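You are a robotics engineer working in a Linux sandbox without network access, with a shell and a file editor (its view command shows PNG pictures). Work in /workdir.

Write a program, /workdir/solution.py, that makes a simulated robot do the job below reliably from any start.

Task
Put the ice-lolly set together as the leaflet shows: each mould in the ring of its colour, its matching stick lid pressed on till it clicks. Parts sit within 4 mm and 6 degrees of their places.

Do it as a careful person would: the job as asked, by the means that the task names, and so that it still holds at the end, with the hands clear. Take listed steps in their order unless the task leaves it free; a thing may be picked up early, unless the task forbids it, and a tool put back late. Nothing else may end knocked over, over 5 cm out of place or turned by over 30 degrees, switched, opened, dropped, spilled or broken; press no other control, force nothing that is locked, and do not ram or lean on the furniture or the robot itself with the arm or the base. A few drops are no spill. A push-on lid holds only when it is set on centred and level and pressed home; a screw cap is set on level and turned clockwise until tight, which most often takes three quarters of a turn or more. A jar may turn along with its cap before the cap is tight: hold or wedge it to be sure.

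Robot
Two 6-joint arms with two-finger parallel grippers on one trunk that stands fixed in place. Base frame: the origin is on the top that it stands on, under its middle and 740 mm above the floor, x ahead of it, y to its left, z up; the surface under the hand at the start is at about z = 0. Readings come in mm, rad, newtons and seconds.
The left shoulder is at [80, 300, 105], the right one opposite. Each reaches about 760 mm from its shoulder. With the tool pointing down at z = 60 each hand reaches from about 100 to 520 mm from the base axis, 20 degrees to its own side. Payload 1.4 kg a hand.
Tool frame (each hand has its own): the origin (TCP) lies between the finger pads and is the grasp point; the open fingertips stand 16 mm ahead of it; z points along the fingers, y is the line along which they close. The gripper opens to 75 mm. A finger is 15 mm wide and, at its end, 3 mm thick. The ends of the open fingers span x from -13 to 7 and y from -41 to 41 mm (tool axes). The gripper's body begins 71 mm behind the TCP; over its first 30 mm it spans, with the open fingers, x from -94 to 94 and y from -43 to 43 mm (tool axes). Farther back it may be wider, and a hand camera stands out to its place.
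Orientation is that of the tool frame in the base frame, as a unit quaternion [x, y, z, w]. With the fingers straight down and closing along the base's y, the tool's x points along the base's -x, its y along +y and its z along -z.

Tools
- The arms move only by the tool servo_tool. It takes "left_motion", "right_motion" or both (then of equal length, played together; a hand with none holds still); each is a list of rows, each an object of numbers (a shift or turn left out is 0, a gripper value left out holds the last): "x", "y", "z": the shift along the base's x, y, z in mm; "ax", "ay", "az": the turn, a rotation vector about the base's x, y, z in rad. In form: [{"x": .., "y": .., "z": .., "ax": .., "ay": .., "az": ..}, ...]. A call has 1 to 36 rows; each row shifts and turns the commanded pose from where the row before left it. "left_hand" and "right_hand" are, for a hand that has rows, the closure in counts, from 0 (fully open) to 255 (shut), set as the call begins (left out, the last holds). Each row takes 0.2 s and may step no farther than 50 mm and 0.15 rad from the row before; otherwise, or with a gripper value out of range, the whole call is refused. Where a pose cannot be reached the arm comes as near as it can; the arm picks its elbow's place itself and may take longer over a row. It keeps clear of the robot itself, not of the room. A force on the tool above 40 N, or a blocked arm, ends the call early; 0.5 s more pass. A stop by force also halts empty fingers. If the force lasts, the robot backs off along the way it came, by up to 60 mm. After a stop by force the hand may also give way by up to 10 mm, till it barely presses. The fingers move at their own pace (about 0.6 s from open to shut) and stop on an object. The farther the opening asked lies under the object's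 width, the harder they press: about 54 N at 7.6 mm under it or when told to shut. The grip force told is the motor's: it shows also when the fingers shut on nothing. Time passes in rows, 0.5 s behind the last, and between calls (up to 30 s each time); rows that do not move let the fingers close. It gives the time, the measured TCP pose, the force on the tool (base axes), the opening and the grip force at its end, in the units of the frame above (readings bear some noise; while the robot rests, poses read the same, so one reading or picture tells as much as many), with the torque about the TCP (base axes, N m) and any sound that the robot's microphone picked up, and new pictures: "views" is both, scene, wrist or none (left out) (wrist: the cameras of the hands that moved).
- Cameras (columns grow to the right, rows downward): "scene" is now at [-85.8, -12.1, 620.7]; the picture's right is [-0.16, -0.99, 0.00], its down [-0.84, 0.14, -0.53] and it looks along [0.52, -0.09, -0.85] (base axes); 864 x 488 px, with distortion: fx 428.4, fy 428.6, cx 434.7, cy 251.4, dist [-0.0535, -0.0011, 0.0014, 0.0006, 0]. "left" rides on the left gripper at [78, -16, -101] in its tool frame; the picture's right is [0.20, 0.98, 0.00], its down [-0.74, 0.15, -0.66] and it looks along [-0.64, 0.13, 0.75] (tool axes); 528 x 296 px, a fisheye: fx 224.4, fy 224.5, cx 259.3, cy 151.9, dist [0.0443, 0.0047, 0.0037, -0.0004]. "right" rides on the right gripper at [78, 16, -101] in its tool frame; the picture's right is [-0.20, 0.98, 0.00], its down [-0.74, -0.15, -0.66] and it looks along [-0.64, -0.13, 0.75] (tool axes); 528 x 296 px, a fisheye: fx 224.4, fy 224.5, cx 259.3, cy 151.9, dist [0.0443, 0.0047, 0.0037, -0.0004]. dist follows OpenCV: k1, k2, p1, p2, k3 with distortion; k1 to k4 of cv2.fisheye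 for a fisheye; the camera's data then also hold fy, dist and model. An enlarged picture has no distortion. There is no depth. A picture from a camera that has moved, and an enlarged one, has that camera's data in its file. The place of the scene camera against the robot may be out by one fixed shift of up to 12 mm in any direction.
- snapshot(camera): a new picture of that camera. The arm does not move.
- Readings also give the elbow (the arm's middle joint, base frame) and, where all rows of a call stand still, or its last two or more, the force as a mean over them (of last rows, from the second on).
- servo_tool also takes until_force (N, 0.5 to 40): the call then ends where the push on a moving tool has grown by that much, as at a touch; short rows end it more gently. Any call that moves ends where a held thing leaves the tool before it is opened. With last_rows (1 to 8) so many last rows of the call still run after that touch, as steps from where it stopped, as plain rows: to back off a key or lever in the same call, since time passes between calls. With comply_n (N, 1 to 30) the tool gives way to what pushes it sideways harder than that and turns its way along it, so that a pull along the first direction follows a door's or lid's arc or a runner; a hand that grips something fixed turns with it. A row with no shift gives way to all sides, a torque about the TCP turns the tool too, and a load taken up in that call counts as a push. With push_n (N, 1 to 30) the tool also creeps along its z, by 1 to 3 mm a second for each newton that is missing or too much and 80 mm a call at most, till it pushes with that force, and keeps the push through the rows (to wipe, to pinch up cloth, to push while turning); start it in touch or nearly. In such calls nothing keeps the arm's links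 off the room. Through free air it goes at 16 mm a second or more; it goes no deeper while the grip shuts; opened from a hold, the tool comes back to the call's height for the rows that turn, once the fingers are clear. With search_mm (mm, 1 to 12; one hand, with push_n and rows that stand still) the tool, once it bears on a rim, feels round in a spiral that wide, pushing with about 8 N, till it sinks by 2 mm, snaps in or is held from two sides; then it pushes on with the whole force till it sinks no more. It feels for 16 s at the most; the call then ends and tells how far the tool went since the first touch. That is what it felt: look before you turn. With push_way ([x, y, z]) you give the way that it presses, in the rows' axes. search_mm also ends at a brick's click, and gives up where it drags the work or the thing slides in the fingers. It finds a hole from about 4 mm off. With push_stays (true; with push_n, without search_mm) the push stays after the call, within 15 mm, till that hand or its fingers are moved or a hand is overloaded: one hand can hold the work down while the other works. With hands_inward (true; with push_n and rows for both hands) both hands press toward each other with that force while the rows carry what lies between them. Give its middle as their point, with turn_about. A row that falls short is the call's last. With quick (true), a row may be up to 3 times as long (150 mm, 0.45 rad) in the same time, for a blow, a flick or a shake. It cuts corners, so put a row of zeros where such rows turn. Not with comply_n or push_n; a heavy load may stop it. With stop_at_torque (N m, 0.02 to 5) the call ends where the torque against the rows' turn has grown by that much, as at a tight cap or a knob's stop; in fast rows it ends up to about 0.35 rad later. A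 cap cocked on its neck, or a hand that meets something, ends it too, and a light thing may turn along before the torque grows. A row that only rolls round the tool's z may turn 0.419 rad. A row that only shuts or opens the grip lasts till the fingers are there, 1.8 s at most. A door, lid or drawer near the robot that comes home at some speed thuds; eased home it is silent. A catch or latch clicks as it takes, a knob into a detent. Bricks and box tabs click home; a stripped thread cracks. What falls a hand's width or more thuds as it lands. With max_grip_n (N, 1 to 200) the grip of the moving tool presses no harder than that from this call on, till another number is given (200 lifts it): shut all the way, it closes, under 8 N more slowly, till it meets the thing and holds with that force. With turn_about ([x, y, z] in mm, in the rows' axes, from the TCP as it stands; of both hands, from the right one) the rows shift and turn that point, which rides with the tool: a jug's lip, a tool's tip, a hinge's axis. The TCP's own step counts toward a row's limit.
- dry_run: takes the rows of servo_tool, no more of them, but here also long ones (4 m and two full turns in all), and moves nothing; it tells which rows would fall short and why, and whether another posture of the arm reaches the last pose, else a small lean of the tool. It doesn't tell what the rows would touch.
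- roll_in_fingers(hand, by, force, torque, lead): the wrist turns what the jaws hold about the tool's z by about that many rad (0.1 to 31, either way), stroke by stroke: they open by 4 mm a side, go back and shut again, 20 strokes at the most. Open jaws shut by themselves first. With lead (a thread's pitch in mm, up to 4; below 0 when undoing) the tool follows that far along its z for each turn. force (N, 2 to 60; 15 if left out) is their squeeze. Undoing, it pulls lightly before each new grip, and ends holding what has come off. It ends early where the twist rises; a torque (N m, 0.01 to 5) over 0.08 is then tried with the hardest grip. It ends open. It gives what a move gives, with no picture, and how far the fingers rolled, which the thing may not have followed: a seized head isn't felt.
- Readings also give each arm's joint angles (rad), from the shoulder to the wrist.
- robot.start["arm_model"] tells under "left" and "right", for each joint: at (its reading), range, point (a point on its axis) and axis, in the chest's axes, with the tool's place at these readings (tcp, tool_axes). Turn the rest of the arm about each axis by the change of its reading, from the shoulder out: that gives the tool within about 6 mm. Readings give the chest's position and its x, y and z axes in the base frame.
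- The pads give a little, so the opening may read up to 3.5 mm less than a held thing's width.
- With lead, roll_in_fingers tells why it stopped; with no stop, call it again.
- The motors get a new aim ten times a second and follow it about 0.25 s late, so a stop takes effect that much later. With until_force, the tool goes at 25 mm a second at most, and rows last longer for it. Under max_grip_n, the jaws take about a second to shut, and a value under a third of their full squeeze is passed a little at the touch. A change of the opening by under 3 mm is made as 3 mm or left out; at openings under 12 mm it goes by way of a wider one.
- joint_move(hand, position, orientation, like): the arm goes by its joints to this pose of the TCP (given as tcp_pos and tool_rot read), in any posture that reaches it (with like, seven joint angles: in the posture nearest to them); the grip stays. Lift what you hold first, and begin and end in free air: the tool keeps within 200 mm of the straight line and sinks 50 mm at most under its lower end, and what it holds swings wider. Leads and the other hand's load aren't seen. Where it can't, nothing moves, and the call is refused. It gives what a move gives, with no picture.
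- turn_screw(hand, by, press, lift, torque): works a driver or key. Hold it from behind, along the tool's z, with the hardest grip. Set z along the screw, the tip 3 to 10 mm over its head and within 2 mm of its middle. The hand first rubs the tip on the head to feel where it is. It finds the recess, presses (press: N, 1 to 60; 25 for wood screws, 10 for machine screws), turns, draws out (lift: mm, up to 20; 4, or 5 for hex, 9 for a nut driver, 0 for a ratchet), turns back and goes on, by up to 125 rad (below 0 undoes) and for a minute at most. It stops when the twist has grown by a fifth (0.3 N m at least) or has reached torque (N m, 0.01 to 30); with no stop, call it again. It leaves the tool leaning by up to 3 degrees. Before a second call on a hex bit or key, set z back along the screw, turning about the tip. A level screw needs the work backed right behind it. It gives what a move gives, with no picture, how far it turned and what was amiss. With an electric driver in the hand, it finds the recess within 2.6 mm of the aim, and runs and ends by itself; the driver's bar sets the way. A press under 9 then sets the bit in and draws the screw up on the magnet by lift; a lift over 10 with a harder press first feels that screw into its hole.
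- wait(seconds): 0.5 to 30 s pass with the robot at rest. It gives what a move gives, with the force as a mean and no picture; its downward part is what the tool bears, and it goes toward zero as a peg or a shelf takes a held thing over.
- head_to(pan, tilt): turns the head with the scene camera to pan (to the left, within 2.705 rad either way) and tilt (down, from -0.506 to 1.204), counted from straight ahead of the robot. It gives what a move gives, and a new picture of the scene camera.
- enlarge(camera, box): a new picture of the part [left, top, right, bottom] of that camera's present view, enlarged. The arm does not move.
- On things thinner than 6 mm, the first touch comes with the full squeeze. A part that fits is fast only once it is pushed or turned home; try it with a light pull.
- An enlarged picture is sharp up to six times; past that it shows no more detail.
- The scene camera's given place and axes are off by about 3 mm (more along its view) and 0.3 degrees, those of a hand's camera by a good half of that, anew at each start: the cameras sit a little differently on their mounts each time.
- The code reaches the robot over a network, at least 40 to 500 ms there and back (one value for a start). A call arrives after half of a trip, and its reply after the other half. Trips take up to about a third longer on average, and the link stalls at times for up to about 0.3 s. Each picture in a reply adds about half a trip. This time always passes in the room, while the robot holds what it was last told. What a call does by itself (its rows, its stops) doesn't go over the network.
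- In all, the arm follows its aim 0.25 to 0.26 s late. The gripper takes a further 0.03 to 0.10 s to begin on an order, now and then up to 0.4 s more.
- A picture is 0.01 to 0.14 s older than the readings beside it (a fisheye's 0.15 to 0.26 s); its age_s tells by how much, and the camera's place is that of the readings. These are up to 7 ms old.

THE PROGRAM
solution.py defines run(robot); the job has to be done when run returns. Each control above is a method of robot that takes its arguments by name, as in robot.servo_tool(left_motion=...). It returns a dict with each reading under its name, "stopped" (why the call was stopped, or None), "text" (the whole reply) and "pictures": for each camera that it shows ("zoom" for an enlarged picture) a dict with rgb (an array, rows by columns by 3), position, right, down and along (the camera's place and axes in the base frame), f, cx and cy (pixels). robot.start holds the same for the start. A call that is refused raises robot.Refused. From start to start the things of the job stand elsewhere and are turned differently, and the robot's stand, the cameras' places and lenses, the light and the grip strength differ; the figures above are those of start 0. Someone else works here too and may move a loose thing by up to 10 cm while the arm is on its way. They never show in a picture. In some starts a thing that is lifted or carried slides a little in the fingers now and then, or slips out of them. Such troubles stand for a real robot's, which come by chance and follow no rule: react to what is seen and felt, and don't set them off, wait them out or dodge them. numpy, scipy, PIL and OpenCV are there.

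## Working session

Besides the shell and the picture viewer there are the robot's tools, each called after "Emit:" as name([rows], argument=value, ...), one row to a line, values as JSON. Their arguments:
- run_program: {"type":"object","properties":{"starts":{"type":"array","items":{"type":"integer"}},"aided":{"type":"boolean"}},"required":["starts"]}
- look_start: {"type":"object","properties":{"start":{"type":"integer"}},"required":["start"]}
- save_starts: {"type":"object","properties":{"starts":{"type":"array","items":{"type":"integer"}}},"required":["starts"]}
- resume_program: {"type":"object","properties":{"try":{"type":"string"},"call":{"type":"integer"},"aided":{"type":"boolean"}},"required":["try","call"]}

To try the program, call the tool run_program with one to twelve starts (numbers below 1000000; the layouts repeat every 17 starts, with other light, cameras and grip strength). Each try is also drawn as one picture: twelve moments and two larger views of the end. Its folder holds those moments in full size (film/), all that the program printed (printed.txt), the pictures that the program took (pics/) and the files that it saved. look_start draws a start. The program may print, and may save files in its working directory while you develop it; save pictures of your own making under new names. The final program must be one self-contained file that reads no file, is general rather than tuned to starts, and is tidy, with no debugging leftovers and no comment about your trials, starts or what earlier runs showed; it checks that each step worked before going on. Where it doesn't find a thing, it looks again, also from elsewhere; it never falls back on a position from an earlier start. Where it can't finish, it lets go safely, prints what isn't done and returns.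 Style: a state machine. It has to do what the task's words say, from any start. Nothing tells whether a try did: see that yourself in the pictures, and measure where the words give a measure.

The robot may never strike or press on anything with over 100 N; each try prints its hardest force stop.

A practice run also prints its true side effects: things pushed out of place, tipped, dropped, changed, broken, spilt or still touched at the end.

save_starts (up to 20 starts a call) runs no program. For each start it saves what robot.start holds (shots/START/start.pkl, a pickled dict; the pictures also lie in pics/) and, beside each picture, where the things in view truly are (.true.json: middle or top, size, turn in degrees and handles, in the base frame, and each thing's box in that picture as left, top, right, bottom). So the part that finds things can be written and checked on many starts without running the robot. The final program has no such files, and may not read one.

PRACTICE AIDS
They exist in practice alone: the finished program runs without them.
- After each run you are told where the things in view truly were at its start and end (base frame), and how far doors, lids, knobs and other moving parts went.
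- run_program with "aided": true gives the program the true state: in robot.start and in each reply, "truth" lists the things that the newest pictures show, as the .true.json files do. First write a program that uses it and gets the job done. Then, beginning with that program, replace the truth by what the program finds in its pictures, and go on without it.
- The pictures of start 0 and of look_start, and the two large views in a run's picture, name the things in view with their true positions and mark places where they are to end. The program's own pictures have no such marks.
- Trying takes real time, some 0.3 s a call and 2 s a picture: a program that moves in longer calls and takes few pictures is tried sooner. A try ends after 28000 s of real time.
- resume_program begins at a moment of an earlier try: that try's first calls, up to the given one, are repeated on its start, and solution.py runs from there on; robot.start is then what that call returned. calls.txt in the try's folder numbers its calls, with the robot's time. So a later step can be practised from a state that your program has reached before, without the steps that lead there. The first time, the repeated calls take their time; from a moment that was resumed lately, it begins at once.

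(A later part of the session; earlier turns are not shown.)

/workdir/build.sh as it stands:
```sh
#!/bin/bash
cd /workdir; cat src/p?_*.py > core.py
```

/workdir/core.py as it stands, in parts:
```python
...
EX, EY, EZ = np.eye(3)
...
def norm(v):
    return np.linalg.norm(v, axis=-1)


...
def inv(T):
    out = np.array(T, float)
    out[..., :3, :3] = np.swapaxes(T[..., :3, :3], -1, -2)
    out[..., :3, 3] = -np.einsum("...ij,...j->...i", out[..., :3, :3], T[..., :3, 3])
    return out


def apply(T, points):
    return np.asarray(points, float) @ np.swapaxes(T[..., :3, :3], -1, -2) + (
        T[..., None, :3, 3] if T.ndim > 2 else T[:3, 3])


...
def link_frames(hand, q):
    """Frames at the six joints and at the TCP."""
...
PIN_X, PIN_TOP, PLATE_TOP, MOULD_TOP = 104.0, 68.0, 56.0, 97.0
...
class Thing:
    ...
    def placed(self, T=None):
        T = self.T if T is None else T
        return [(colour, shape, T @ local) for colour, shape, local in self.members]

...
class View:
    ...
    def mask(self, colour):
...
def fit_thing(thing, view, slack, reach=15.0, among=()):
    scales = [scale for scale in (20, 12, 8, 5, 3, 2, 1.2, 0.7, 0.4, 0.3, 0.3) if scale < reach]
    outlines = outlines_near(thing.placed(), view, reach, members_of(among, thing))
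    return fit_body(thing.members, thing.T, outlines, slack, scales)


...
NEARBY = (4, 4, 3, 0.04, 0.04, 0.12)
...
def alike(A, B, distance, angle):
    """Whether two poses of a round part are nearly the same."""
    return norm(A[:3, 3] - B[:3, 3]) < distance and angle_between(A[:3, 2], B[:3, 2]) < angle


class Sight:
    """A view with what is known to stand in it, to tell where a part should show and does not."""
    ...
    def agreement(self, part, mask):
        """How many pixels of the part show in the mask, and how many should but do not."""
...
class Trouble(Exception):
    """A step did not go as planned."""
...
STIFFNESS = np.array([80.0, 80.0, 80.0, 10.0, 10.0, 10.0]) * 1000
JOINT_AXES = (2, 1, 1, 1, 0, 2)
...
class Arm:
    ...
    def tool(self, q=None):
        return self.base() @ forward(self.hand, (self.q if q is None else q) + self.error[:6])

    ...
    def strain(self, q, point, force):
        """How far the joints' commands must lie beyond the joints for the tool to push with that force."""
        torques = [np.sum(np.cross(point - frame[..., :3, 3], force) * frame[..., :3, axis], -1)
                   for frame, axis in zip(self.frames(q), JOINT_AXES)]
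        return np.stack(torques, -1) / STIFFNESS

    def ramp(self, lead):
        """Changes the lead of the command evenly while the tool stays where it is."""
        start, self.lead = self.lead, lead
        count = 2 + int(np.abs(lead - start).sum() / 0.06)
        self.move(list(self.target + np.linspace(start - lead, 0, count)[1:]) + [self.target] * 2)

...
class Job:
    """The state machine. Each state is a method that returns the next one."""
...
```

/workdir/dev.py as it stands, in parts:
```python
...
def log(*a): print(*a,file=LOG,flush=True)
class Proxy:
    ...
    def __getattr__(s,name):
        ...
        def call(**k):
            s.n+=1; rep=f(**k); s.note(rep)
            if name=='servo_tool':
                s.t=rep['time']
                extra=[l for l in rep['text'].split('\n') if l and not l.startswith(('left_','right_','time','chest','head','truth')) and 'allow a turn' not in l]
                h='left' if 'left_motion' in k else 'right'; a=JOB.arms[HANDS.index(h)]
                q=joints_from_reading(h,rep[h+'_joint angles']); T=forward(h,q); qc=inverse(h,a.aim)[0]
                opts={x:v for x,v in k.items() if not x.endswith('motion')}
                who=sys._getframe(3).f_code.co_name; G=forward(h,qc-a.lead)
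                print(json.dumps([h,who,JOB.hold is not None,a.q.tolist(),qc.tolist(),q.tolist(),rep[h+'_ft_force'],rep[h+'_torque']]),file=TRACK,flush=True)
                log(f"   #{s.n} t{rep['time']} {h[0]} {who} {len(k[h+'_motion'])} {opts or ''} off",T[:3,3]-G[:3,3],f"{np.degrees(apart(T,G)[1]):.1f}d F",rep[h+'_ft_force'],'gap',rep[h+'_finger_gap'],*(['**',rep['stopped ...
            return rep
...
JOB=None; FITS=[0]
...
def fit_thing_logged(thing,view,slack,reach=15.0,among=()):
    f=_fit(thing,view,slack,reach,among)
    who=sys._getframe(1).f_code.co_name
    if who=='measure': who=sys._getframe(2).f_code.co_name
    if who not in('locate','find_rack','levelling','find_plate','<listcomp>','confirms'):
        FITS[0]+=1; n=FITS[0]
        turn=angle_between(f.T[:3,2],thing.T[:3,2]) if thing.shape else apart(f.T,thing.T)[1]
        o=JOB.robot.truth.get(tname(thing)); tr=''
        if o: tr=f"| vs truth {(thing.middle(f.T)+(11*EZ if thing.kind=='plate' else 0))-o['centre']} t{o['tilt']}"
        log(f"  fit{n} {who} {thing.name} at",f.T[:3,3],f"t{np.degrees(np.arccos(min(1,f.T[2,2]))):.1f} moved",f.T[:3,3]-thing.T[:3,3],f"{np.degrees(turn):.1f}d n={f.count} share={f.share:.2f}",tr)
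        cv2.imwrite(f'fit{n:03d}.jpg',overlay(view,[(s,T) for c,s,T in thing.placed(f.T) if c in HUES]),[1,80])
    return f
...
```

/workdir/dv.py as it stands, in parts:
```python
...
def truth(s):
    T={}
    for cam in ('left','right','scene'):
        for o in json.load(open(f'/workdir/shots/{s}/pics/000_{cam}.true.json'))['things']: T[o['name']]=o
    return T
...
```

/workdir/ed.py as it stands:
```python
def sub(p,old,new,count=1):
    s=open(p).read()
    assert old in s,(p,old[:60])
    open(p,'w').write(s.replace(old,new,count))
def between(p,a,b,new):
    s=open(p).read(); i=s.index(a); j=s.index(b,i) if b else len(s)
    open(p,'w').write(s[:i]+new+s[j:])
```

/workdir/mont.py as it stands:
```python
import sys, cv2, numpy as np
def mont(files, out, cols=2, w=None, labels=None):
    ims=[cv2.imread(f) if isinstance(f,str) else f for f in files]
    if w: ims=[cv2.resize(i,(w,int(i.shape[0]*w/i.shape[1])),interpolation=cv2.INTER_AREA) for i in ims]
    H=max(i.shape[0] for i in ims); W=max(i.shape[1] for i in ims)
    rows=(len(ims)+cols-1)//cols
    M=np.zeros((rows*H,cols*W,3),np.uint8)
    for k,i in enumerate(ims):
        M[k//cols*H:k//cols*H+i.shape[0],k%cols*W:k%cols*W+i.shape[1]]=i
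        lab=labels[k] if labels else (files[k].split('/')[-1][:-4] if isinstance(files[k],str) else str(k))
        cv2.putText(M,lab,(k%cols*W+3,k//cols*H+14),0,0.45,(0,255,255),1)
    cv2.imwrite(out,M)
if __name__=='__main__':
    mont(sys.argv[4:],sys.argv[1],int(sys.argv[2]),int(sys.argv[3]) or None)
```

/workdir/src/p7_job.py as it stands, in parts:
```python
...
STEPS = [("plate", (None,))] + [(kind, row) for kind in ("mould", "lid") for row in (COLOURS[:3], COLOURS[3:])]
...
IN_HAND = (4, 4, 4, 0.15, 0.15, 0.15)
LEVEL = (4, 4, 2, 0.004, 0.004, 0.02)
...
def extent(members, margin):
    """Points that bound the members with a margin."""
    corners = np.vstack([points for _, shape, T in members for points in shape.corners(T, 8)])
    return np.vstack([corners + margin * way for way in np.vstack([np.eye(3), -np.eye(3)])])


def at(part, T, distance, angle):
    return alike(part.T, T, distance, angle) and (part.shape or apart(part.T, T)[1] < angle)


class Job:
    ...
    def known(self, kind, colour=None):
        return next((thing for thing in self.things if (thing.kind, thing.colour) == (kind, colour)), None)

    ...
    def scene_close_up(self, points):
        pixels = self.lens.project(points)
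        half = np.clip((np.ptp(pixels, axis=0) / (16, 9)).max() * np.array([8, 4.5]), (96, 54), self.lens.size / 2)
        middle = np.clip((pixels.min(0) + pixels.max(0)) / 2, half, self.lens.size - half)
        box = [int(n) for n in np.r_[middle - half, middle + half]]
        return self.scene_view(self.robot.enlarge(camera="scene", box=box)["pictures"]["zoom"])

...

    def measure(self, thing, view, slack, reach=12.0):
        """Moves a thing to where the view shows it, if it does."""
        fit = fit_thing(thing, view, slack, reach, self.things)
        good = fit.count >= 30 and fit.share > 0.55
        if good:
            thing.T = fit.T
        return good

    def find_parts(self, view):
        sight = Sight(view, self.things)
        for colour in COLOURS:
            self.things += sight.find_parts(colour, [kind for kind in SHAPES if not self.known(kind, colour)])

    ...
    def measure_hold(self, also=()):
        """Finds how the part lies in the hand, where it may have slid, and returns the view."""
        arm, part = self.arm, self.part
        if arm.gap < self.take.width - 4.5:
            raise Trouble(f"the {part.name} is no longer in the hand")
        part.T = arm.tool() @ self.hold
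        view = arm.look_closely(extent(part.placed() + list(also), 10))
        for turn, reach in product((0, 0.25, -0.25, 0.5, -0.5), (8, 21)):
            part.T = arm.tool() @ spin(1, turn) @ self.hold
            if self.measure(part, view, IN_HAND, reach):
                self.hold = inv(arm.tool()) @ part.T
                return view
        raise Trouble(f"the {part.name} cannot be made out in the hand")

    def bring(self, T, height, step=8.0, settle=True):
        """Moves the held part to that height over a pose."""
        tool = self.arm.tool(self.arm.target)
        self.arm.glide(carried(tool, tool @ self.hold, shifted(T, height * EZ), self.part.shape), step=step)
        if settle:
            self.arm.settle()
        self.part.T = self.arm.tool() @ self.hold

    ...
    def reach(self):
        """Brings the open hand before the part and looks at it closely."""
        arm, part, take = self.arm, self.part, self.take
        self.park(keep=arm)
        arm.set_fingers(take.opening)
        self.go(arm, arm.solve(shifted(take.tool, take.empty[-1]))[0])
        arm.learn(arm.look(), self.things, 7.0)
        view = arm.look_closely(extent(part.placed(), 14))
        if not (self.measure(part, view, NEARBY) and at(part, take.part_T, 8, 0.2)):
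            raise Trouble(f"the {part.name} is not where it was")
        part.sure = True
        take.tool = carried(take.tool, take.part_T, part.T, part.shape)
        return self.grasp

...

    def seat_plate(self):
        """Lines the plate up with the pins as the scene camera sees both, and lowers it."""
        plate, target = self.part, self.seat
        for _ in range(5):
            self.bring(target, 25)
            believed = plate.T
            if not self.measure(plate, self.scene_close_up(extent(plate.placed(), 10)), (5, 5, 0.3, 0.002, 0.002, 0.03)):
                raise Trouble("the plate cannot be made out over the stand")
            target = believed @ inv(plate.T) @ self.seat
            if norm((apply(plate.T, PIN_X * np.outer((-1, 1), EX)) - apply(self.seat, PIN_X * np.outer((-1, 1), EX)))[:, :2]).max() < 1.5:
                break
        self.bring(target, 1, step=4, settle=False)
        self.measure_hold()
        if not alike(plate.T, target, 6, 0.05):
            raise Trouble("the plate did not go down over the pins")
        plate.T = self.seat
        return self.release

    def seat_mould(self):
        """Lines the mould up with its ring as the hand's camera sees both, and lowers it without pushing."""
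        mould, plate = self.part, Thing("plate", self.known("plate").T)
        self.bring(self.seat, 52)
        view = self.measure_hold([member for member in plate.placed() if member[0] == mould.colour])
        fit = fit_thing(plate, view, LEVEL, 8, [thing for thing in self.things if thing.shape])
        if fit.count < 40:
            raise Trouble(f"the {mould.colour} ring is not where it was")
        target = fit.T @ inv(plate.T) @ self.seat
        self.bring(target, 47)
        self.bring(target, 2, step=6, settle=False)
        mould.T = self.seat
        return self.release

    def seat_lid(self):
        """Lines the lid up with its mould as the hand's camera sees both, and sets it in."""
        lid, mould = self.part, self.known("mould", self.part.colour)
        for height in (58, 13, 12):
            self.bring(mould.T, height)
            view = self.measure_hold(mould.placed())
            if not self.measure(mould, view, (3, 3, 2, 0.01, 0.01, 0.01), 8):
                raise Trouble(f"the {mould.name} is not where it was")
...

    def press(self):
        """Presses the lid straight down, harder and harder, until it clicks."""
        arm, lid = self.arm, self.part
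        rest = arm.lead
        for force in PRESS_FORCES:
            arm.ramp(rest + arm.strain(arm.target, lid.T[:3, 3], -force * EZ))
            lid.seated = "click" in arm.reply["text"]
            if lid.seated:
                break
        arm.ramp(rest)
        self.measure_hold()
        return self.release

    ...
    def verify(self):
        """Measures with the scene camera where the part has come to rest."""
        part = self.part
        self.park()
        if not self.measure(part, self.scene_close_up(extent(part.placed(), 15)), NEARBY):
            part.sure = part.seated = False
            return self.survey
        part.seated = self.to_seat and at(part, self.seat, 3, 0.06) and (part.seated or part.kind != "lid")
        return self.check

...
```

```bash
cd /workdir && sed -n '/^> check/,$p' runs/018_start3/log.txt | cut -c1-210 | grep -v "sweep\|park" | tail -95
```

```text
  fit12 reach plate at [ 203.7 -301.8   13.5] t0.7 moved [-0.8  0.9  0. ] 0.9d n=766 share=0.81 | vs truth [-0.3  1.2 -0.5] t0
> grasp plate call 43
   #44 t138.5 r glide 7  off [ 0.7 -1.4 -0.2] 0.9d F [-0.3, 0.8, 1.7] gap 21.7
   #45 t139.6 r settle 2  off [ 0.3  0.3 -0.6] 0.3d F [1.3, 0.0, 0.0] gap 21.7
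   #46 t141.3 r set_fingers 4 {'max_grip_n': 200, 'right_hand': 255} off [ 0.3 -0.2 -0.6] 0.1d F [0.8, 0.5, 0.0] gap 9.5
   #47 t143.0 r glide 5  off [ 0.6 -0.  -1.8] 0.2d F [-0.1, -0.6, -1.6] gap 9.5
  fit13 measure_hold plate at [ 204.  -302.8   46.2] t0.6 moved [-0.4 -1.   0.6] 0.3d n=844 share=0.84 | vs truth [ 0.   0.2 -0.8] t0
> carry plate call 48
  fit14 measure_hold plate at [349.3  -2.9  89.4] t0.9 moved [ 0.5 -0.2 -0.1] 0.2d n=847 share=0.84 | vs truth [1.3 2.1 2.4] t1
> seat_plate plate call 51
   #52 t155.4 r glide 3  off [-1.6 -0.7 -0.8] 0.9d F [0.1, 0.8, -0.4] gap 9.5
   #53 t156.5 r settle 2  off [-0.3 -0.3 -1. ] 0.4d F [0.9, 1.1, -2.1] gap 9.5
   #54 t157.6 r settle 2  off [-1.   1.  -1.6] 0.5d F [0.5, -0.2, -1.2] gap 9.5
   #55 t158.7 r settle 2  off [ 0.   0.4 -1.2] 0.1d F [0.5, 2.5, -0.5] gap 9.5
  fit15 seat_plate plate at [347.8  -3.5  78. ] t0.6 moved [-3.3 -2.  -1.7] 0.7d n=709 share=0.65 | vs truth [-1.2 -0.5  1. ] t1
   #57 t160.2 r glide 2  off [1.1 0.5 1.5] 0.6d F [-1.9, -1.6, -2.0] gap 9.5
   #58 t161.3 r settle 2  off [ 1.5 -0.5  1.2] 0.6d F [-0.6, 0.3, -0.2] gap 9.5
   #59 t162.4 r settle 2  off [-0.5 -1.4 -1.8] 0.4d F [-0.6, -1.1, -1.6] gap 9.5
   #60 t163.5 r settle 2  off [1.5 1.7 1.4] 0.5d F [-1.1, -2.7, -2.1] gap 9.5
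  fit16 seat_plate plate at [351.6   1.2  82.7] t0.6 moved [-4.3 -1.  -1.4] 0.7d n=705 share=0.66 | vs truth [-0.4  0.2  0.7] t0
   #62 t165.0 r glide 2  off [1.  1.2 1.4] 0.5d F [-0.3, 0.1, -1.1] gap 9.5
   #63 t166.1 r settle 2  off [-0.9 -1.2 -1.6] 0.4d F [1.0, 1.0, -1.1] gap 9.5
   #64 t167.2 r settle 2  off [-0.7  0.5  0.1] 0.3d F [-0.8, -1.0, -2.4] gap 9.5
  fit17 seat_plate plate at [350.4  -1.4  80.8] t0.2 moved [-4.2 -1.3 -1.8] 0.7d n=707 share=0.66 | vs truth [-1.6 -0.4  1.8] t0
   #66 t169.7 r glide 7  off [ 0.2 -0.3  1.4] 0.4d F [1.1, 2.0, -1.6] gap 9.5
  fit18 measure_hold plate at [354.9  -0.3  59.5] t0.8 moved [-0.5  0.2 -0.6] 0.2d n=843 share=0.85 | vs truth [3.9 1.7 2.5] t0
> release plate call 67
   #68 t172.0 r set_fingers 4 {'max_grip_n': 200, 'right_hand': 180} off [-0.2 -0.1  0.9] 0.2d F [0.9, 0.8, -0.4] gap 22.4
   #69 t173.9 r glide 6  off [0.9 1.2 0.5] 0.8d F [0.2, -0.1, -0.3] gap 22.4
> verify plate call 69
  fit19 verify plate at [351.7  -1.8  55.5] t0.1 moved [ 0.7  0.1 -0.5] 0.1d n=871 share=1.00 | vs truth [-0.3  0.2 -0.5] t0
  VERIFIED plate [351.7  -1.8  55.5] t0
> check  call 71
> choose  call 72
  PLAN red mould [175.3 233.9  50.3] t1 right w42.0 lean 45 at [ 0. -0. -7.] to SEAT t0 ways [[-2, -39, 39]] [[0, 0, 34]] [[0, 0, 66]] [[-32, -22, 39]] cpu 0.1
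> reach red mould call 72
   #73 t183.0 r set_fingers 4 {'max_grip_n': 200, 'right_hand': 65} off [ 1.1 -0.7 -0.9] 0.5d F [-0.5, 0.3, 0.2] gap 55.5
  fit20 learn right doubt 7 miss 9.1 marks +4 q [ 1.4  0.4  1.5  0.4 -0.1 -0.2] err [-1.1  0.4 -0.2  3.7 -3.   3.5] [15.9 -3.8 -6.3]
  fit21 reach red mould at [177.9 238.3  96. ] t1.6 moved [2.2 4.1 3.2] 0.9d n=209 share=0.97 | vs truth [2.1 3.5 2.6] t0
> grasp red mould call 76
   #77 t193.2 r glide 7  off [ 0.5 -4.3 -0.6] 0.5d F [-1.3, -2.2, -0.5] gap 55.5
   #78 t194.3 r settle 2  off [1.4 0.  1.1] 0.4d F [-0.5, -0.8, 0.2] gap 55.5
   #79 t195.4 r settle 2  off [-1.   1.3 -0. ] 0.2d F [-0.2, -2.4, -0.2] gap 55.5
   #80 t196.5 r settle 2  off [ 1.3  0.9 -0. ] 0.2d F [-0.3, -2.4, -0.5] gap 55.5
   #81 t199.2 r set_fingers 7 {'max_grip_n': 30, 'right_hand': 255} off [0.1 1.8 1.2] 0.3d F [0.0, 0.2, 0.2] gap 41.0
   #82 t201.0 r glide 5  off [ 1.2  1.5 -3.6] 0.1d F [0.0, 0.0, -1.2] gap 41.0
  fit22 measure_hold red mould at [179.5 238.1 127.3] t1.2 moved [ 0.4 -1.7  1. ] 0.3d n=104 share=0.69 | vs truth [4.  2.3 4.9] t0
> carry red mould call 83
  fit23 measure_hold red mould at [405.3 -58.3 157.4] t0.7 moved [-0.2  0.6 -1.2] 0.2d n=100 share=0.64 | vs truth [ 4.  -0.7 -1.1] t1
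> seat_mould red mould call 85
   #86 t207.9 r glide 3  off [-0.8 -0.4 -3.6] 1.2d F [1.4, 0.8, 0.9] gap 41.0
   #87 t209.0 r settle 2  off [-0.8 -0.2 -1.5] 0.6d F [0.9, 0.5, 0.3] gap 41.0
   #88 t210.1 r settle 2  off [1.  0.1 0.4] 0.4d F [0.9, 1.1, 1.1] gap 41.0
   #89 t211.2 r settle 2  off [1.4 0.6 1.6] 0.6d F [0.9, -0.7, 0.3] gap 41.0
  fit24 measure_hold red mould at [406.3 -59.  149.9] t2.1 moved [-0.8 -0.3 -0.1] 1.5d n=139 share=0.62 | vs truth [ 4.6 -0.1 -1.6] t2
  fit25 seat_mould plate at [355.9  -1.7  54.3] t0.3 moved [ 4.2  0.1 -1.2] 0.5d n=267 share=0.71 | vs truth [ 3.9  0.3 -1.7] t0
   #91 t212.7 r glide 2  off [ 2.5 -0.4  4.9] 1.5d F [-1.4, -0.5, -0.6] gap 41.0
   #92 t213.8 r settle 2  off [-0.6  0.6  0.5] 0.2d F [0.3, -0.1, -1.0] gap 41.0
   #93 t216.3 r glide 9  off [-1.5  1.   2.3] 0.4d F [0.4, 0.0, 1.6] gap 41.0
> release red mould call 93
   #94 t218.0 r set_fingers 4 {'max_grip_n': 200, 'right_hand': 65} off [-2.2 -0.9 -0.5] 0.5d F [-1.0, -0.6, 0.0] gap 55.9
   #95 t219.9 r glide 6  off [2.4 2.4 0.5] 0.6d F [1.3, 0.8, 1.2] gap 55.9
> verify red mould call 95
  fit26 verify red mould at [407.4 -58.9  96. ] t0.6 moved [ 1.7  0.4 -0.4] 0.7d n=89 share=0.66 | vs truth [ 1.   0.  -1.4] t0
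  VERIFIED red mould [407.  -59.   53.6] t1
> check  call 97
> choose  call 98
  PLAN red lid [ 404.3 -398.8   56. ] t0 right w16.0 lean 30 at [ 0.  0. 28.] to SEAT t1 ways [[-25, 12, 48]] [[0, 0, 66]] [[0, 0, 66]] [[-22, -15, 48]] cpu 0.2
> reach red lid call 98
   #99 t228.0 r set_fingers 4 {'max_grip_n': 200, 'right_hand': 153} off [ 1.8 -3.  -2. ] 0.8d F [-0.1, 1.1, 0.9] gap 30.0
  fit27 learn right doubt 7 miss inf marks +2 q [-0.2 -0.2  1.9  0.8  0.1  0.1] err [-1.1  0.3 -0.2  3.8 -3.   3.6] [15.9 -3.9 -6.4]
  fit28 reach red lid at [ 404.7 -400.4   61.8] t0.5 moved [ 0.4 -1.6 -2.2] 0.4d n=146 share=0.92 | vs truth [ 0.7 -1.5 -2.2] t0
> grasp red lid call 102
   #103 t236.9 r glide 7  off [-0.9  0.5 -0. ] 0.3d F [0.3, 0.1, 1.9] gap 30.0
   #104 t238.0 r settle 2  off [-0.1  0.2 -0.5] 0.1d F [-2.0, 0.5, 0.2] gap 30.0
   #105 t239.7 r set_fingers 4 {'max_grip_n': 200, 'right_hand': 255} off [ 0.1 -0.1 -1.8] 0.3d F [-1.9, 0.3, 1.4] gap 14.4
   #106 t242.2 r glide 9  off [ 2.5  1.6 -2.3] 0.3d F [-0.7, -0.1, 0.3] gap 14.4
  fit29 measure_hold red lid at [ 408.2 -399.1  126.8] t0.4 moved [ 1.  -0.2  1.4] 0.8d n=107 share=0.69 | vs truth [ 2.2  0.9 -1.2] t0
> carry red lid call 107
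  fit30 measure_hold red lid at [411.2 -57.9 163.9] t1.1 moved [ 1.4 -0.2 -0.4] 0.9d n=103 share=0.68 | vs truth [ 2.2  1.2 -2.1] t1
> seat_lid red lid call 109
   #110 t247.9 r glide 2  off [0.3 1.8 1.7] 0.3d F [0.1, 0.8, 0.7] gap 14.4
   #111 t249.0 r settle 2  off [ 0.1 -0.8 -1.7] 0.3d F [0.8, 0.7, -0.1] gap 14.4
   #112 t250.2 r settle 2  off [0.5 0.6 0.7] 0.1d F [0.0, 0.1, 0.0] gap 14.4
   #113 t251.3 r settle 2  off [-0.3 -1.1 -1.6] 0.3d F [1.5, 0.8, 0.7] gap 14.4
  fit31 measure_hold red lid at [406.4 -59.3 152.4] t1.2 moved [-0.5  0.7 -0.2] 0.2d n=165 share=0.66 | vs truth [ 3.3  0.7 -1.6] t2
  fit32 seat_lid red mould at [409.4 -58.   94.9] t0.8 moved [ 2.   0.9 -1.2] 0.2d n=89 share=0.76 | vs truth [ 2.8  1.  -2.6] t0
   #115 t253.8 r glide 7  off [-0.3 -2.5 -4.2] 0.8d F [1.5, 0.1, 0.1] gap 14.4
   #116 t254.9 r settle 2  off [-0.5  0.  -2.8] 0.4d F [0.5, -1.3, -0.8] gap 14.4
   #117 t256.0 r settle 2  off [-0.1 -0.2  0.1] 0.1d F [0.2, -0.5, -1.4] gap 14.4
  fit33 measure_hold red lid at [409.6 -58.  108.5] t1.7 moved [0.3 0.1 0.6] 1.1d n=132 share=0.72 | vs truth [ 3.3  2.1 -0.5] t1
  fit34 seat_lid red mould at [409.4 -56.9  96.2] t0.8 moved [0.  1.1 1.3] 0.2d n=73 share=0.53 | vs truth [ 2.8  1.9 -1.3] t0
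!! seat_lid Trouble('the red mould is not where it was')
PRINT seat_lid: the red mould is not where it was
> recover red lid call 118
```

```bash
cd /workdir/runs/018_start3 && python3 ../../mont.py ../../v/a.png 3 420 fit022.jpg fit024.jpg fit025.jpg fit028.jpg fit029.jpg fit031.jpg fit032.jpg fit033.jpg fit034.jpg
```

```text
(no output)
```

View /workdir/v/a.png

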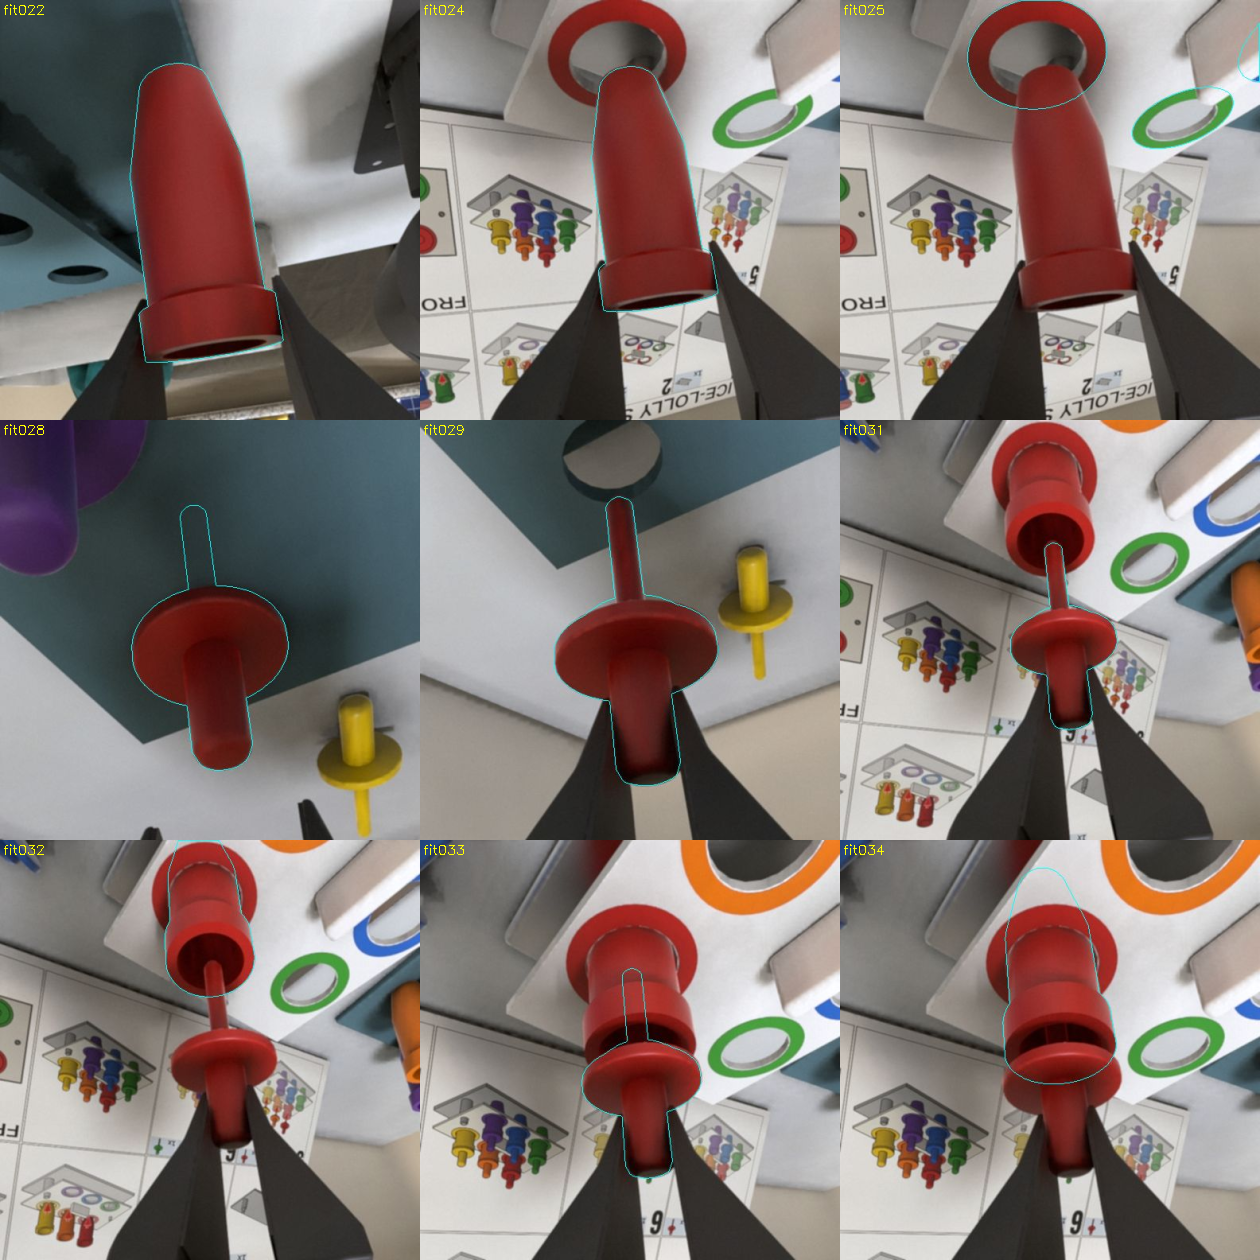

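```bash
cd /workdir && python3 - <<'EOF'
from ed import *
p='src/p7_job.py'
between(p,'    def measure(self, thing','    def find_parts(self','''    def measured(self, thing, view, slack, reach=12.0):
        """The pose at which the view shows a thing that is expected nearby, or None."""
        fit = fit_thing(thing, view, slack, reach, self.things)
        if fit.count < 30 or fit.share < 0.35:
            return None
        if thing.shape:
            shown, missing = Sight(view, self.things).agreement(Thing(thing.kind, fit.T), view.mask(thing.colour))
            return fit.T if missing < 0.03 * shown else None
        return fit.T

    def locate(self, thing, view, slack):
        T = self.measured(thing, view, slack)
        if T is None:
            raise Trouble(f"the {thing.name} is not where it was")
        return T

''')
sub(p,'''            if self.measure(part, view, IN_HAND, reach):
                self.hold = inv(arm.tool()) @ part.T
                return view
''','''            T = self.measured(part, view, IN_HAND, reach)
            if T is not None:
                part.T, self.hold = T, inv(arm.tool()) @ T
                return view
''')
sub(p,'''        if not (self.measure(part, view, NEARBY) and at(part, take.part_T, 8, 0.2)):
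            raise Trouble(f"the {part.name} is not where it was")
        part.sure = True
''','''        part.T, part.sure = self.locate(part, view, NEARBY), True
''')
between(p,'    def seat_plate(self','    def press(self','''    def seat_plate(self):
        """Lines the plate up with the pins as the scene camera sees both, and lowers it."""
        plate, target = self.part, self.seat
        holes = PIN_X * np.outer((-1, 1), EX)
        for _ in range(5):
            self.bring(target, 25)
            seen = self.locate(plate, self.scene_close_up(extent(plate.placed(), 10)), (5, 5, 0.3, 0.002, 0.002, 0.03))
            target = plate.T @ inv(seen) @ self.seat
            if norm((apply(seen, holes) - apply(self.seat, holes))[:, :2]).max() < 1.5:
                break
        self.bring(target, 1, step=4, settle=False)
        self.measure_hold()
        if not alike(plate.T, target, 6, 0.05):
            raise Trouble("the plate did not go down over the pins")
        plate.T = self.seat
        return self.release

    def seat_mould(self):
        """Lines the mould up with its ring as the hand's camera sees both, and lowers it without pushing."""
        mould, plate = self.part, self.known("plate")
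        self.bring(self.seat, 54)
        view = self.measure_hold([member for member in plate.placed() if member[0] == mould.colour])
        target = self.locate(plate, view, LEVEL) @ inv(plate.T) @ self.seat
        self.bring(target, 47)
        self.bring(target, 2, step=6, settle=False)
        mould.T = self.seat
        return self.release

    def seat_lid(self):
        """Lines the lid up with its mould as the hand's camera sees both, and sets it in."""
        lid, mould = self.part, self.known("mould", self.part.colour)
        self.bring(mould.T, 60)
        target = self.locate(mould, self.measure_hold(mould.placed()), LEVEL)
        self.bring(target, 13)
        self.bring(target, 0, step=3, settle=False)
        self.measure_hold(mould.placed())
        return self.press

''')
sub(p,'''        if not self.measure(part, self.scene_close_up(extent(part.placed(), 15)), NEARBY):
            part.sure = part.seated = False
            return self.survey
''','''        T = self.measured(part, self.scene_close_up(extent(part.placed(), 15)), NEARBY)
        if T is None:
            part.sure = part.seated = False
            return self.survey
        part.T = T
''')
sub('dev.py',"if who=='measure': who=sys._getframe(2).f_code.co_name","if who=='measured': who=sys._getframe(2).f_code.co_name\n    if who=='locate' and isinstance(sys._getframe(2).f_locals.get('self'),Job): who=sys._getframe(3).f_code.co_name")
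sub('dev.py',"""gap',rep[h+'_finger_gap'],*(""","""gap',rep[h+'_finger_gap'],*(['T',rep[h+'_torque'],[(o['centre'],o['tilt']) for n,o in s.truth.items() if n.startswith(JOB.part.colour)]] if who=='ramp' else []),*(""")
EOF
./build.sh; cat > solution.py <<'EOF'
import sys
sys.path.insert(0,'/workdir')
import dev, core
core.STEPS[:]=[("plate",(None,)),("mould",("red",)),("lid",("red",)),("mould",("orange",)),("lid",("orange",))]
def run(robot): dev.run(robot,'018_start3/state_109_seat_lid.pkl')
EOF
```

```text
(no output)
```

Emit:
resume_program(try="018_start3", call=109, aided=true)

```text
start 3: the program ran to its end; ended at 260 s after 10 calls; force stops 1, the hardest at 43 N; side effects: lo red lid is still touched; picture: runs/019_start3/film.png
truly, at the start (base frame, mm): steel lolly stand middle [351.0, -1.0, 34.0], turned 169.0 degrees; white rack plate middle [204.0, -303.0, 25.0], turned -90.0 degrees; green lolly mould middle [451.0, 339.0, 51.0], turned -43.0 degrees; purple lolly mould middle [456.0, 230.0, 51.0], turned 78.0 degrees; orange lolly mould middle [419.0, 161.0, 51.0], turned -140.0 degrees; yellow lolly mould middle [189.0, 376.0, 51.0], turned 124.0 degrees; red lolly mould middle [175.0, 234.0, 51.0], turned -69.0 degrees; blue lolly mould middle [280.0, 195.0, 51.0], turned -90.0 degrees; blue stick lid middle [445.0, -156.0, 24.0], turned 114.0 degrees; yellow stick lid middle [573.0, -418.0, 24.0], turned -109.0 degrees; red stick lid middle [404.0, -399.0, 56.0], turned -100.0 degrees; orange stick lid middle [357.0, -229.0, 56.0], turned -100.0 degrees; green stick lid middle [343.0, -308.0, 56.0], turned -100.0 degrees; purple stick lid middle [330.0, -386.0, 56.0], turned -100.0 degrees; right mould board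 middle [297.0, -300.0, 32.0], turned -100.0 degrees; left mould board middle [325.0, 275.0, 22.0], turned -90.0 degrees
truly, at the end (base frame, mm): steel lolly stand middle [351.0, -1.0, 34.0], turned 169.0 degrees; white rack plate middle [352.0, -1.0, 67.0], turned 169.0 degrees; green lolly mould middle [451.0, 339.0, 51.0], turned -43.0 degrees; purple lolly mould middle [456.0, 230.0, 51.0], turned 78.0 degrees; orange lolly mould middle [419.0, 161.0, 51.0], turned -140.0 degrees; yellow lolly mould middle [189.0, 376.0, 51.0], turned 124.0 degrees; red lolly mould middle [408.0, -57.0, 54.0], turned -114.0 degrees; blue lolly mould middle [280.0, 195.0, 51.0], turned -90.0 degrees; blue stick lid middle [445.0, -156.0, 24.0], turned 114.0 degrees; yellow stick lid middle [573.0, -418.0, 24.0], turned -109.0 degrees; red stick lid middle [408.0, -56.0, 89.0], turned -34.0 degrees; orange stick lid middle [357.0, -229.0, 56.0], turned -100.0 degrees; green stick lid middle [343.0, -308.0, 56.0], turned -100.0 degrees; purple stick lid middle [330.0, -386.0, 56.0], turned -100.0 degrees; leaflet middle [626.0, -26.0, 133.0], turned -92.0 degrees; right mould board middle [297.0, -300.0, 32.0], turned -100.0 degrees
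calls 119 undone 11 carries 0 troubles 1 real 9s cpu 1s
```

```bash
cd /workdir && cat runs/019_start3/log.txt | cut -c1-330; cat runs/019_start3/track.txt | tail -4 | python3 -c "
import sys,json
from core import *
np.set_printoptions(precision=3,suppress=True,linewidth=200)
for l in sys.stdin:
    h,who,held,q0,qc,q,F,T=json.loads(l); q=np.array(q); fr=link_frames(h,q); p=fr[-1][:3,3]
    tau=[(np.cross(p-f[:3,3],-np.array(F))/1000-np.array(T))@f[:3,a] for f,a in zip(fr,JOINT_AXES)]
    print(who,'q',q,'dq',np.array(qc)-q,'tau',np.array(tau))
"
```

```text
> seat_lid red lid call 109
   #110 t248.1 r glide 2  off [2.2 2.1 1.6] 0.7d F [-0.6, 0.1, -0.4] gap 14.4
   #111 t249.2 r settle 2  off [ 0.5 -0.4 -0.8] 0.3d F [-0.3, -0.6, -0.7] gap 14.4
  fit1 measure_hold red lid at [407.1 -58.7 155.3] t1.2 moved [-0.6  0.6 -0.1] 0.3d n=171 share=0.67 | vs truth [ 3.   0.2 -1.7] t1
  fit2 seat_lid red mould at [409.1 -57.7  94.7] t0.6 moved [ 1.7  1.2 -1.4] 0.0d n=88 share=0.79 | vs truth [ 2.6  1.2 -2.8] t0
   #113 t251.9 r glide 8  off [-3.1 -2.3 -4.3] 1.4d F [1.1, 1.0, 0.9] gap 14.4
   #114 t253.0 r settle 2  off [-0.2 -0.7 -0.8] 0.3d F [-1.1, -0.1, -0.7] gap 14.4
   #115 t254.1 r settle 2  off [-0.  -0.6 -0.7] 0.3d F [-1.0, 0.1, -0.5] gap 14.4
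   #116 t256.1 r glide 6  off [0.9 1.1 2.4] 0.2d F [0.1, 1.0, 1.6] gap 14.4
  fit3 measure_hold red lid at [409.9 -57.2  97.4] t1.3 moved [-0.2 -0.6  0.5] 1.0d n=117 share=0.65 | vs truth [ 2.8 -0.1 -0.6] t1
> press red lid call 117
   #118 t258.2 r ramp 5  off [-1.  -0.4 -9.9] 1.0d F [-2.4, -1.7, 23.1] gap 14.4 T [-0.1, 0.29, -0.03] [([407.0, -58.0, 54.0], 1), ([407.0, -57.0, 89.0], 1)] ** None ['heard: snap']
   #119 t259.6 r ramp 4  off [ 1.2  3.1 -1.9] 0.7d F [-3.5, -2.5, 15.3] gap 14.4 T [-0.18, 0.27, 0.03] [([408.0, -57.0, 54.0], 1), ([408.0, -56.0, 89.0], 1)] ** stopped in row 4 (right hand): the force on the tool passed its limit at 43 N (the readings are from after the stop); the commanded pose is now the measured one ['stops 
!! press Trouble('the right arm was stopped: stopped in row 4 (right hand): the force on the tool passed its limit at 43 N (the readings are from after the stop); the commanded pose is now the measured one')
PRINT press: the right arm was stopped: stopped in row 4 (right hand): the force on the tool passed its limit at 43 N (the readings are from after the stop); the commanded pose is now the measured one
> recover red lid call 119
settle q [ 0.637  0.225  1.546  0.791 -0.009 -0.152] dq [ 0.    -0.011  0.006 -0.014 -0.004 -0.005] tau [-0.234 -0.178 -0.34  -0.221  0.12  -0.1  ]
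glide q [ 0.639  0.225  1.588  0.742 -0.009 -0.15 ] dq [-0.002 -0.012  0.017 -0.017 -0.004 -0.007] tau [-0.311  0.591  0.67   0.267  0.138 -0.048]
ramp q [ 0.637  0.234  1.618  0.723 -0.014 -0.152] dq [ 0.     0.02   0.02   0.068  0.005 -0.005] tau [ 0.017  9.136  6.967  1.175 -0.02  -0.028]
ramp q [ 0.641  0.223  1.611  0.712 -0.012 -0.15 ] dq [-0.004  0.061  0.052  0.129  0.006 -0.007] tau [-0.049  6.061  4.061  0.227 -0.024  0.033]
```

```bash
cd /workdir && cat > solution.py <<'EOF'
import sys
sys.path.insert(0,'/workdir')
import dev, core
from core import *
def press(self):
    arm,lid=self.arm,self.part; rest=arm.lead
    K=np.array([300,300,300,17,17,17])*1000/STIFFNESS
    for force in (2,4,6,8,10,12,15,18,22,26,12,0):
        arm.ramp(rest+arm.strain(arm.target,lid.T[:3,3],-force*EZ)/K)
        if force in (4,10,18,26,0):
            self.measure_hold(); dev.log('hold',inv(self.hold)[:3,3])
Job.press=press
def run(robot): dev.run(robot,'019_start3/state_117_press.pkl')
EOF
```

```text
(no output)
```

Emit:
resume_program(try="019_start3", call=117, aided=true)

```text
start 3: the program ran to its end; ended at 274 s after 17 calls; force stops 0; side effects: lo red lid is still touched; picture: runs/020_start3/film.png
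truly, at the start (base frame, mm): steel lolly stand middle [351.0, -1.0, 34.0], turned 169.0 degrees; white rack plate middle [204.0, -303.0, 25.0], turned -90.0 degrees; green lolly mould middle [451.0, 339.0, 51.0], turned -43.0 degrees; purple lolly mould middle [456.0, 230.0, 51.0], turned 78.0 degrees; orange lolly mould middle [419.0, 161.0, 51.0], turned -140.0 degrees; yellow lolly mould middle [189.0, 376.0, 51.0], turned 124.0 degrees; red lolly mould middle [175.0, 234.0, 51.0], turned -69.0 degrees; blue lolly mould middle [280.0, 195.0, 51.0], turned -90.0 degrees; blue stick lid middle [445.0, -156.0, 24.0], turned 114.0 degrees; yellow stick lid middle [573.0, -418.0, 24.0], turned -109.0 degrees; red stick lid middle [404.0, -399.0, 56.0], turned -100.0 degrees; orange stick lid middle [357.0, -229.0, 56.0], turned -100.0 degrees; green stick lid middle [343.0, -308.0, 56.0], turned -100.0 degrees; purple stick lid middle [330.0, -386.0, 56.0], turned -100.0 degrees; right mould board middle [297.0, -300.0, 32.0], turned -100.0 degrees; left mould board middle [325.0, 275.0, 22.0], turned -90.0 degrees
truly, at the end (base frame, mm): steel lolly stand middle [351.0, -1.0, 34.0], turned 169.0 degrees; white rack plate middle [352.0, -1.0, 67.0], turned 169.0 degrees; green lolly mould middle [451.0, 339.0, 51.0], turned -43.0 degrees; purple lolly mould middle [456.0, 230.0, 51.0], turned 78.0 degrees; orange lolly mould middle [419.0, 161.0, 51.0], turned -140.0 degrees; yellow lolly mould middle [189.0, 376.0, 51.0], turned 124.0 degrees; red lolly mould middle [408.0, -57.0, 56.0], turned -114.0 degrees; blue lolly mould middle [280.0, 195.0, 51.0], turned -90.0 degrees; blue stick lid middle [445.0, -156.0, 24.0], turned 114.0 degrees; yellow stick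 lid middle [573.0, -418.0, 24.0], turned -109.0 degrees; red stick lid middle [408.0, -57.0, 90.0], turned -33.0 degrees; orange stick lid middle [357.0, -229.0, 56.0], turned -100.0 degrees; green stick lid middle [343.0, -308.0, 56.0], turned -100.0 degrees; purple stick lid middle [330.0, -386.0, 56.0], turned -100.0 degrees; leaflet middle [626.0, -26.0, 133.0], turned -92.0 degrees; right mould board middle [297.0, -300.0, 32.0], turned -100.0 degrees
calls 134 undone 11 carries 0 troubles 0 real 17s cpu 1s
```

```bash
cd /workdir && cat runs/020_start3/log.txt | cut -c1-230; cat > tau.py <<'EOF'
import sys,json
from core import *
np.set_printoptions(precision=3,suppress=True,linewidth=200)
for l in open(sys.argv[1]):
    h,who,held,q0,qc,q,F,T=json.loads(l); q=np.array(q); fr=link_frames(h,q); p=fr[-1][:3,3]
    tau=[(np.cross(p-f[:3,3],-np.array(F))/1000-np.array(T))@f[:3,a] for f,a in zip(fr,JOINT_AXES)]
    if who=='ramp': print('q',q[1:4],'dq',np.array(qc)-q,'tau',np.array(tau))
EOF
python3 tau.py runs/020_start3/track.txt
```

```text
   #118 t257.8 r ramp 3  off [0.1 2.  1.3] 0.4d F [1.1, 1.3, 4.0] gap 14.4 T [-0.04, 0.07, 0.0] [([406.0, -58.0, 55.0], 1), ([407.0, -57.0, 90.0], 1)]
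   #119 t259.1 r ramp 3  off [0.  2.  1.6] 0.5d F [0.7, -0.7, 4.0] gap 14.4 T [-0.03, 0.05, -0.03] [([406.0, -58.0, 54.0], 1), ([407.0, -58.0, 90.0], 1)]
  fit1 measure_hold red lid at [408.  -57.2  96.7] t1.3 moved [-1.1 -0.9  0. ] 0.4d n=163 share=0.66 | vs truth [ 1.   1.  -1.3] t1
hold [ 0.6  0.3 26.6]
   #121 t260.8 r ramp 3  off [0.  2.  0.9] 0.5d F [-1.2, -0.5, 5.5] gap 14.4 T [0.02, 0.06, 0.0] [([406.0, -58.0, 54.0], 1), ([407.0, -57.0, 90.0], 1)]
   #122 t262.1 r ramp 3  off [ 1.1 -0.3  0.2] 0.3d F [-0.3, -1.1, 7.1] gap 14.4 T [0.0, 0.02, -0.05] [([407.0, -58.0, 54.0], 0), ([407.0, -57.0, 90.0], 1)]
   #123 t263.4 r ramp 3  off [ 0.7  0.7 -1.4] 0.3d F [-1.3, -0.3, 6.3] gap 14.4 T [0.05, 0.04, -0.01] [([407.0, -58.0, 54.0], 1), ([407.0, -57.0, 89.0], 1)] ** None ['heard: snap']
  fit2 measure_hold red lid at [407.3 -59.3  95.2] t1.7 moved [-1.1 -0.8  1.4] 1.1d n=141 share=0.60 | vs truth [ 0.3 -2.1 -1.8] t1
hold [ 1.9 -0.9 25.1]
   #125 t265.1 r ramp 3  off [-0.2  0.8 -1.8] 0.2d F [0.3, 0.0, 13.0] gap 14.4 T [0.0, 0.11, -0.01] [([407.0, -58.0, 54.0], 1), ([407.0, -57.0, 89.0], 1)]
   #126 t266.4 r ramp 3  off [ 0.2  0.5 -2.1] 0.2d F [-0.8, -0.1, 14.6] gap 14.4 T [-0.02, 0.13, 0.05] [([407.0, -58.0, 54.0], 1), ([407.0, -57.0, 89.0], 1)]
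   #127 t267.8 r ramp 3  off [ 0.7  0.1 -2.8] 0.4d F [-2.5, -1.4, 17.2] gap 14.4 T [-0.03, 0.13, 0.0] [([407.0, -57.0, 54.0], 1), ([407.0, -57.0, 89.0], 1)]
  fit3 measure_hold red lid at [407.5 -59.5  93. ] t1.7 moved [ 0.3  0.5 -0.9] 0.0d n=96 share=0.57 | vs truth [-0.6 -2.2 -4. ] t1
hold [ 1.3 -0.7 26. ]
   #129 t269.4 r ramp 3  off [-1.4 -1.4 -5.3] 0.6d F [-1.4, -1.4, 19.9] gap 14.4 T [-0.02, 0.2, 0.0] [([407.0, -57.0, 54.0], 0), ([407.0, -57.0, 89.0], 0)]
   #130 t270.7 r ramp 3  off [-1.9 -0.4 -7.2] 1.0d F [-1.1, -0.2, 20.5] gap 14.4 T [0.05, 0.09, 0.02] [([408.0, -57.0, 54.0], 0), ([408.0, -57.0, 89.0], 0)]
  fit4 measure_hold red lid at [404.6 -60.6  88.8] t1.7 moved [-0.  -0.5 -0.1] 0.5d n=141 share=0.65 | vs truth [-3.6 -3.4 -8.2] t0
hold [ 1.7 -0.5 26.1]
   #132 t272.6 r ramp 4  off [ 0.5  1.4 -1.4] 0.5d F [-0.2, -0.5, 10.4] gap 14.4 T [0.03, 0.05, 0.01] [([408.0, -57.0, 54.0], 0), ([408.0, -57.0, 89.0], 0)]
   #133 t274.1 r ramp 4  off [2.6 1.3 2.6] 0.8d F [-0.9, -0.2, -1.0] gap 14.4 T [0.02, 0.0, -0.02] [([408.0, -57.0, 56.0], 0), ([408.0, -57.0, 90.0], 0)]
  fit5 measure_hold red lid at [409.7 -58.4  98.1] t2.0 moved [-0.1 -0.   0. ] 0.0d n=153 share=0.60 | vs truth [ 1.7 -1.1  0.1] t0
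hold [ 1.7 -0.7 26. ]
q [0.222 1.597 0.733] dq [-0.004 -0.006  0.01   0.002 -0.001 -0.007] tau [-0.172  1.499  1.694  0.681  0.061 -0.   ]
q [0.22  1.599 0.731] dq [-0.004 -0.001  0.01   0.014 -0.001 -0.007] tau [ 0.448  1.569  1.375  0.366 -0.191  0.028]
q [0.22  1.602 0.728] dq [-0.004  0.001  0.009  0.026  0.    -0.007] tau [-0.13   2.246  1.604  0.22   0.071 -0.032]
q [0.22  1.604 0.728] dq [ 0.002  0.004  0.01   0.035  0.002 -0.005] tau [ 0.357  2.903  2.264  0.476 -0.166  0.001]
q [0.227 1.599 0.733] dq [ 0.    -0.     0.017  0.04   0.005 -0.003] tau [-0.212  2.601  1.911  0.327  0.11  -0.054]
q [0.223 1.606 0.728] dq [-0.002  0.006  0.012  0.053  0.003 -0.005] tau [ 0.085  5.195  4.498  1.219 -0.031  0.006]
q [0.225 1.604 0.73 ] dq [ 0.     0.008  0.017  0.065  0.006 -0.005] tau [-0.216  5.846  4.805  1.126  0.09   0.031]
q [0.23  1.599 0.735] dq [ 0.002  0.007  0.026  0.074  0.008 -0.003] tau [-0.14   6.959  5.193  0.868  0.038 -0.01 ]
q [0.222 1.618 0.726] dq [ 0.003  0.021  0.011  0.102  0.012 -0.003] tau [ 0.134  7.928  6.267  1.264 -0.028  0.002]
q [0.229 1.614 0.73 ] dq [ 0.     0.019  0.02   0.117  0.012 -0.003] tau [-0.226  8.28   6.793  1.633  0.105 -0.001]
q [0.223 1.606 0.724] dq [ 0.     0.006  0.012  0.055  0.009 -0.003] tau [ 0.113  4.233  3.508  0.887 -0.031  0.02 ]
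q [0.223 1.593 0.73 ] dq [ 0.003 -0.01   0.012 -0.005  0.005 -0.002] tau [-0.137 -0.37  -0.529 -0.275  0.066 -0.05 ]
```

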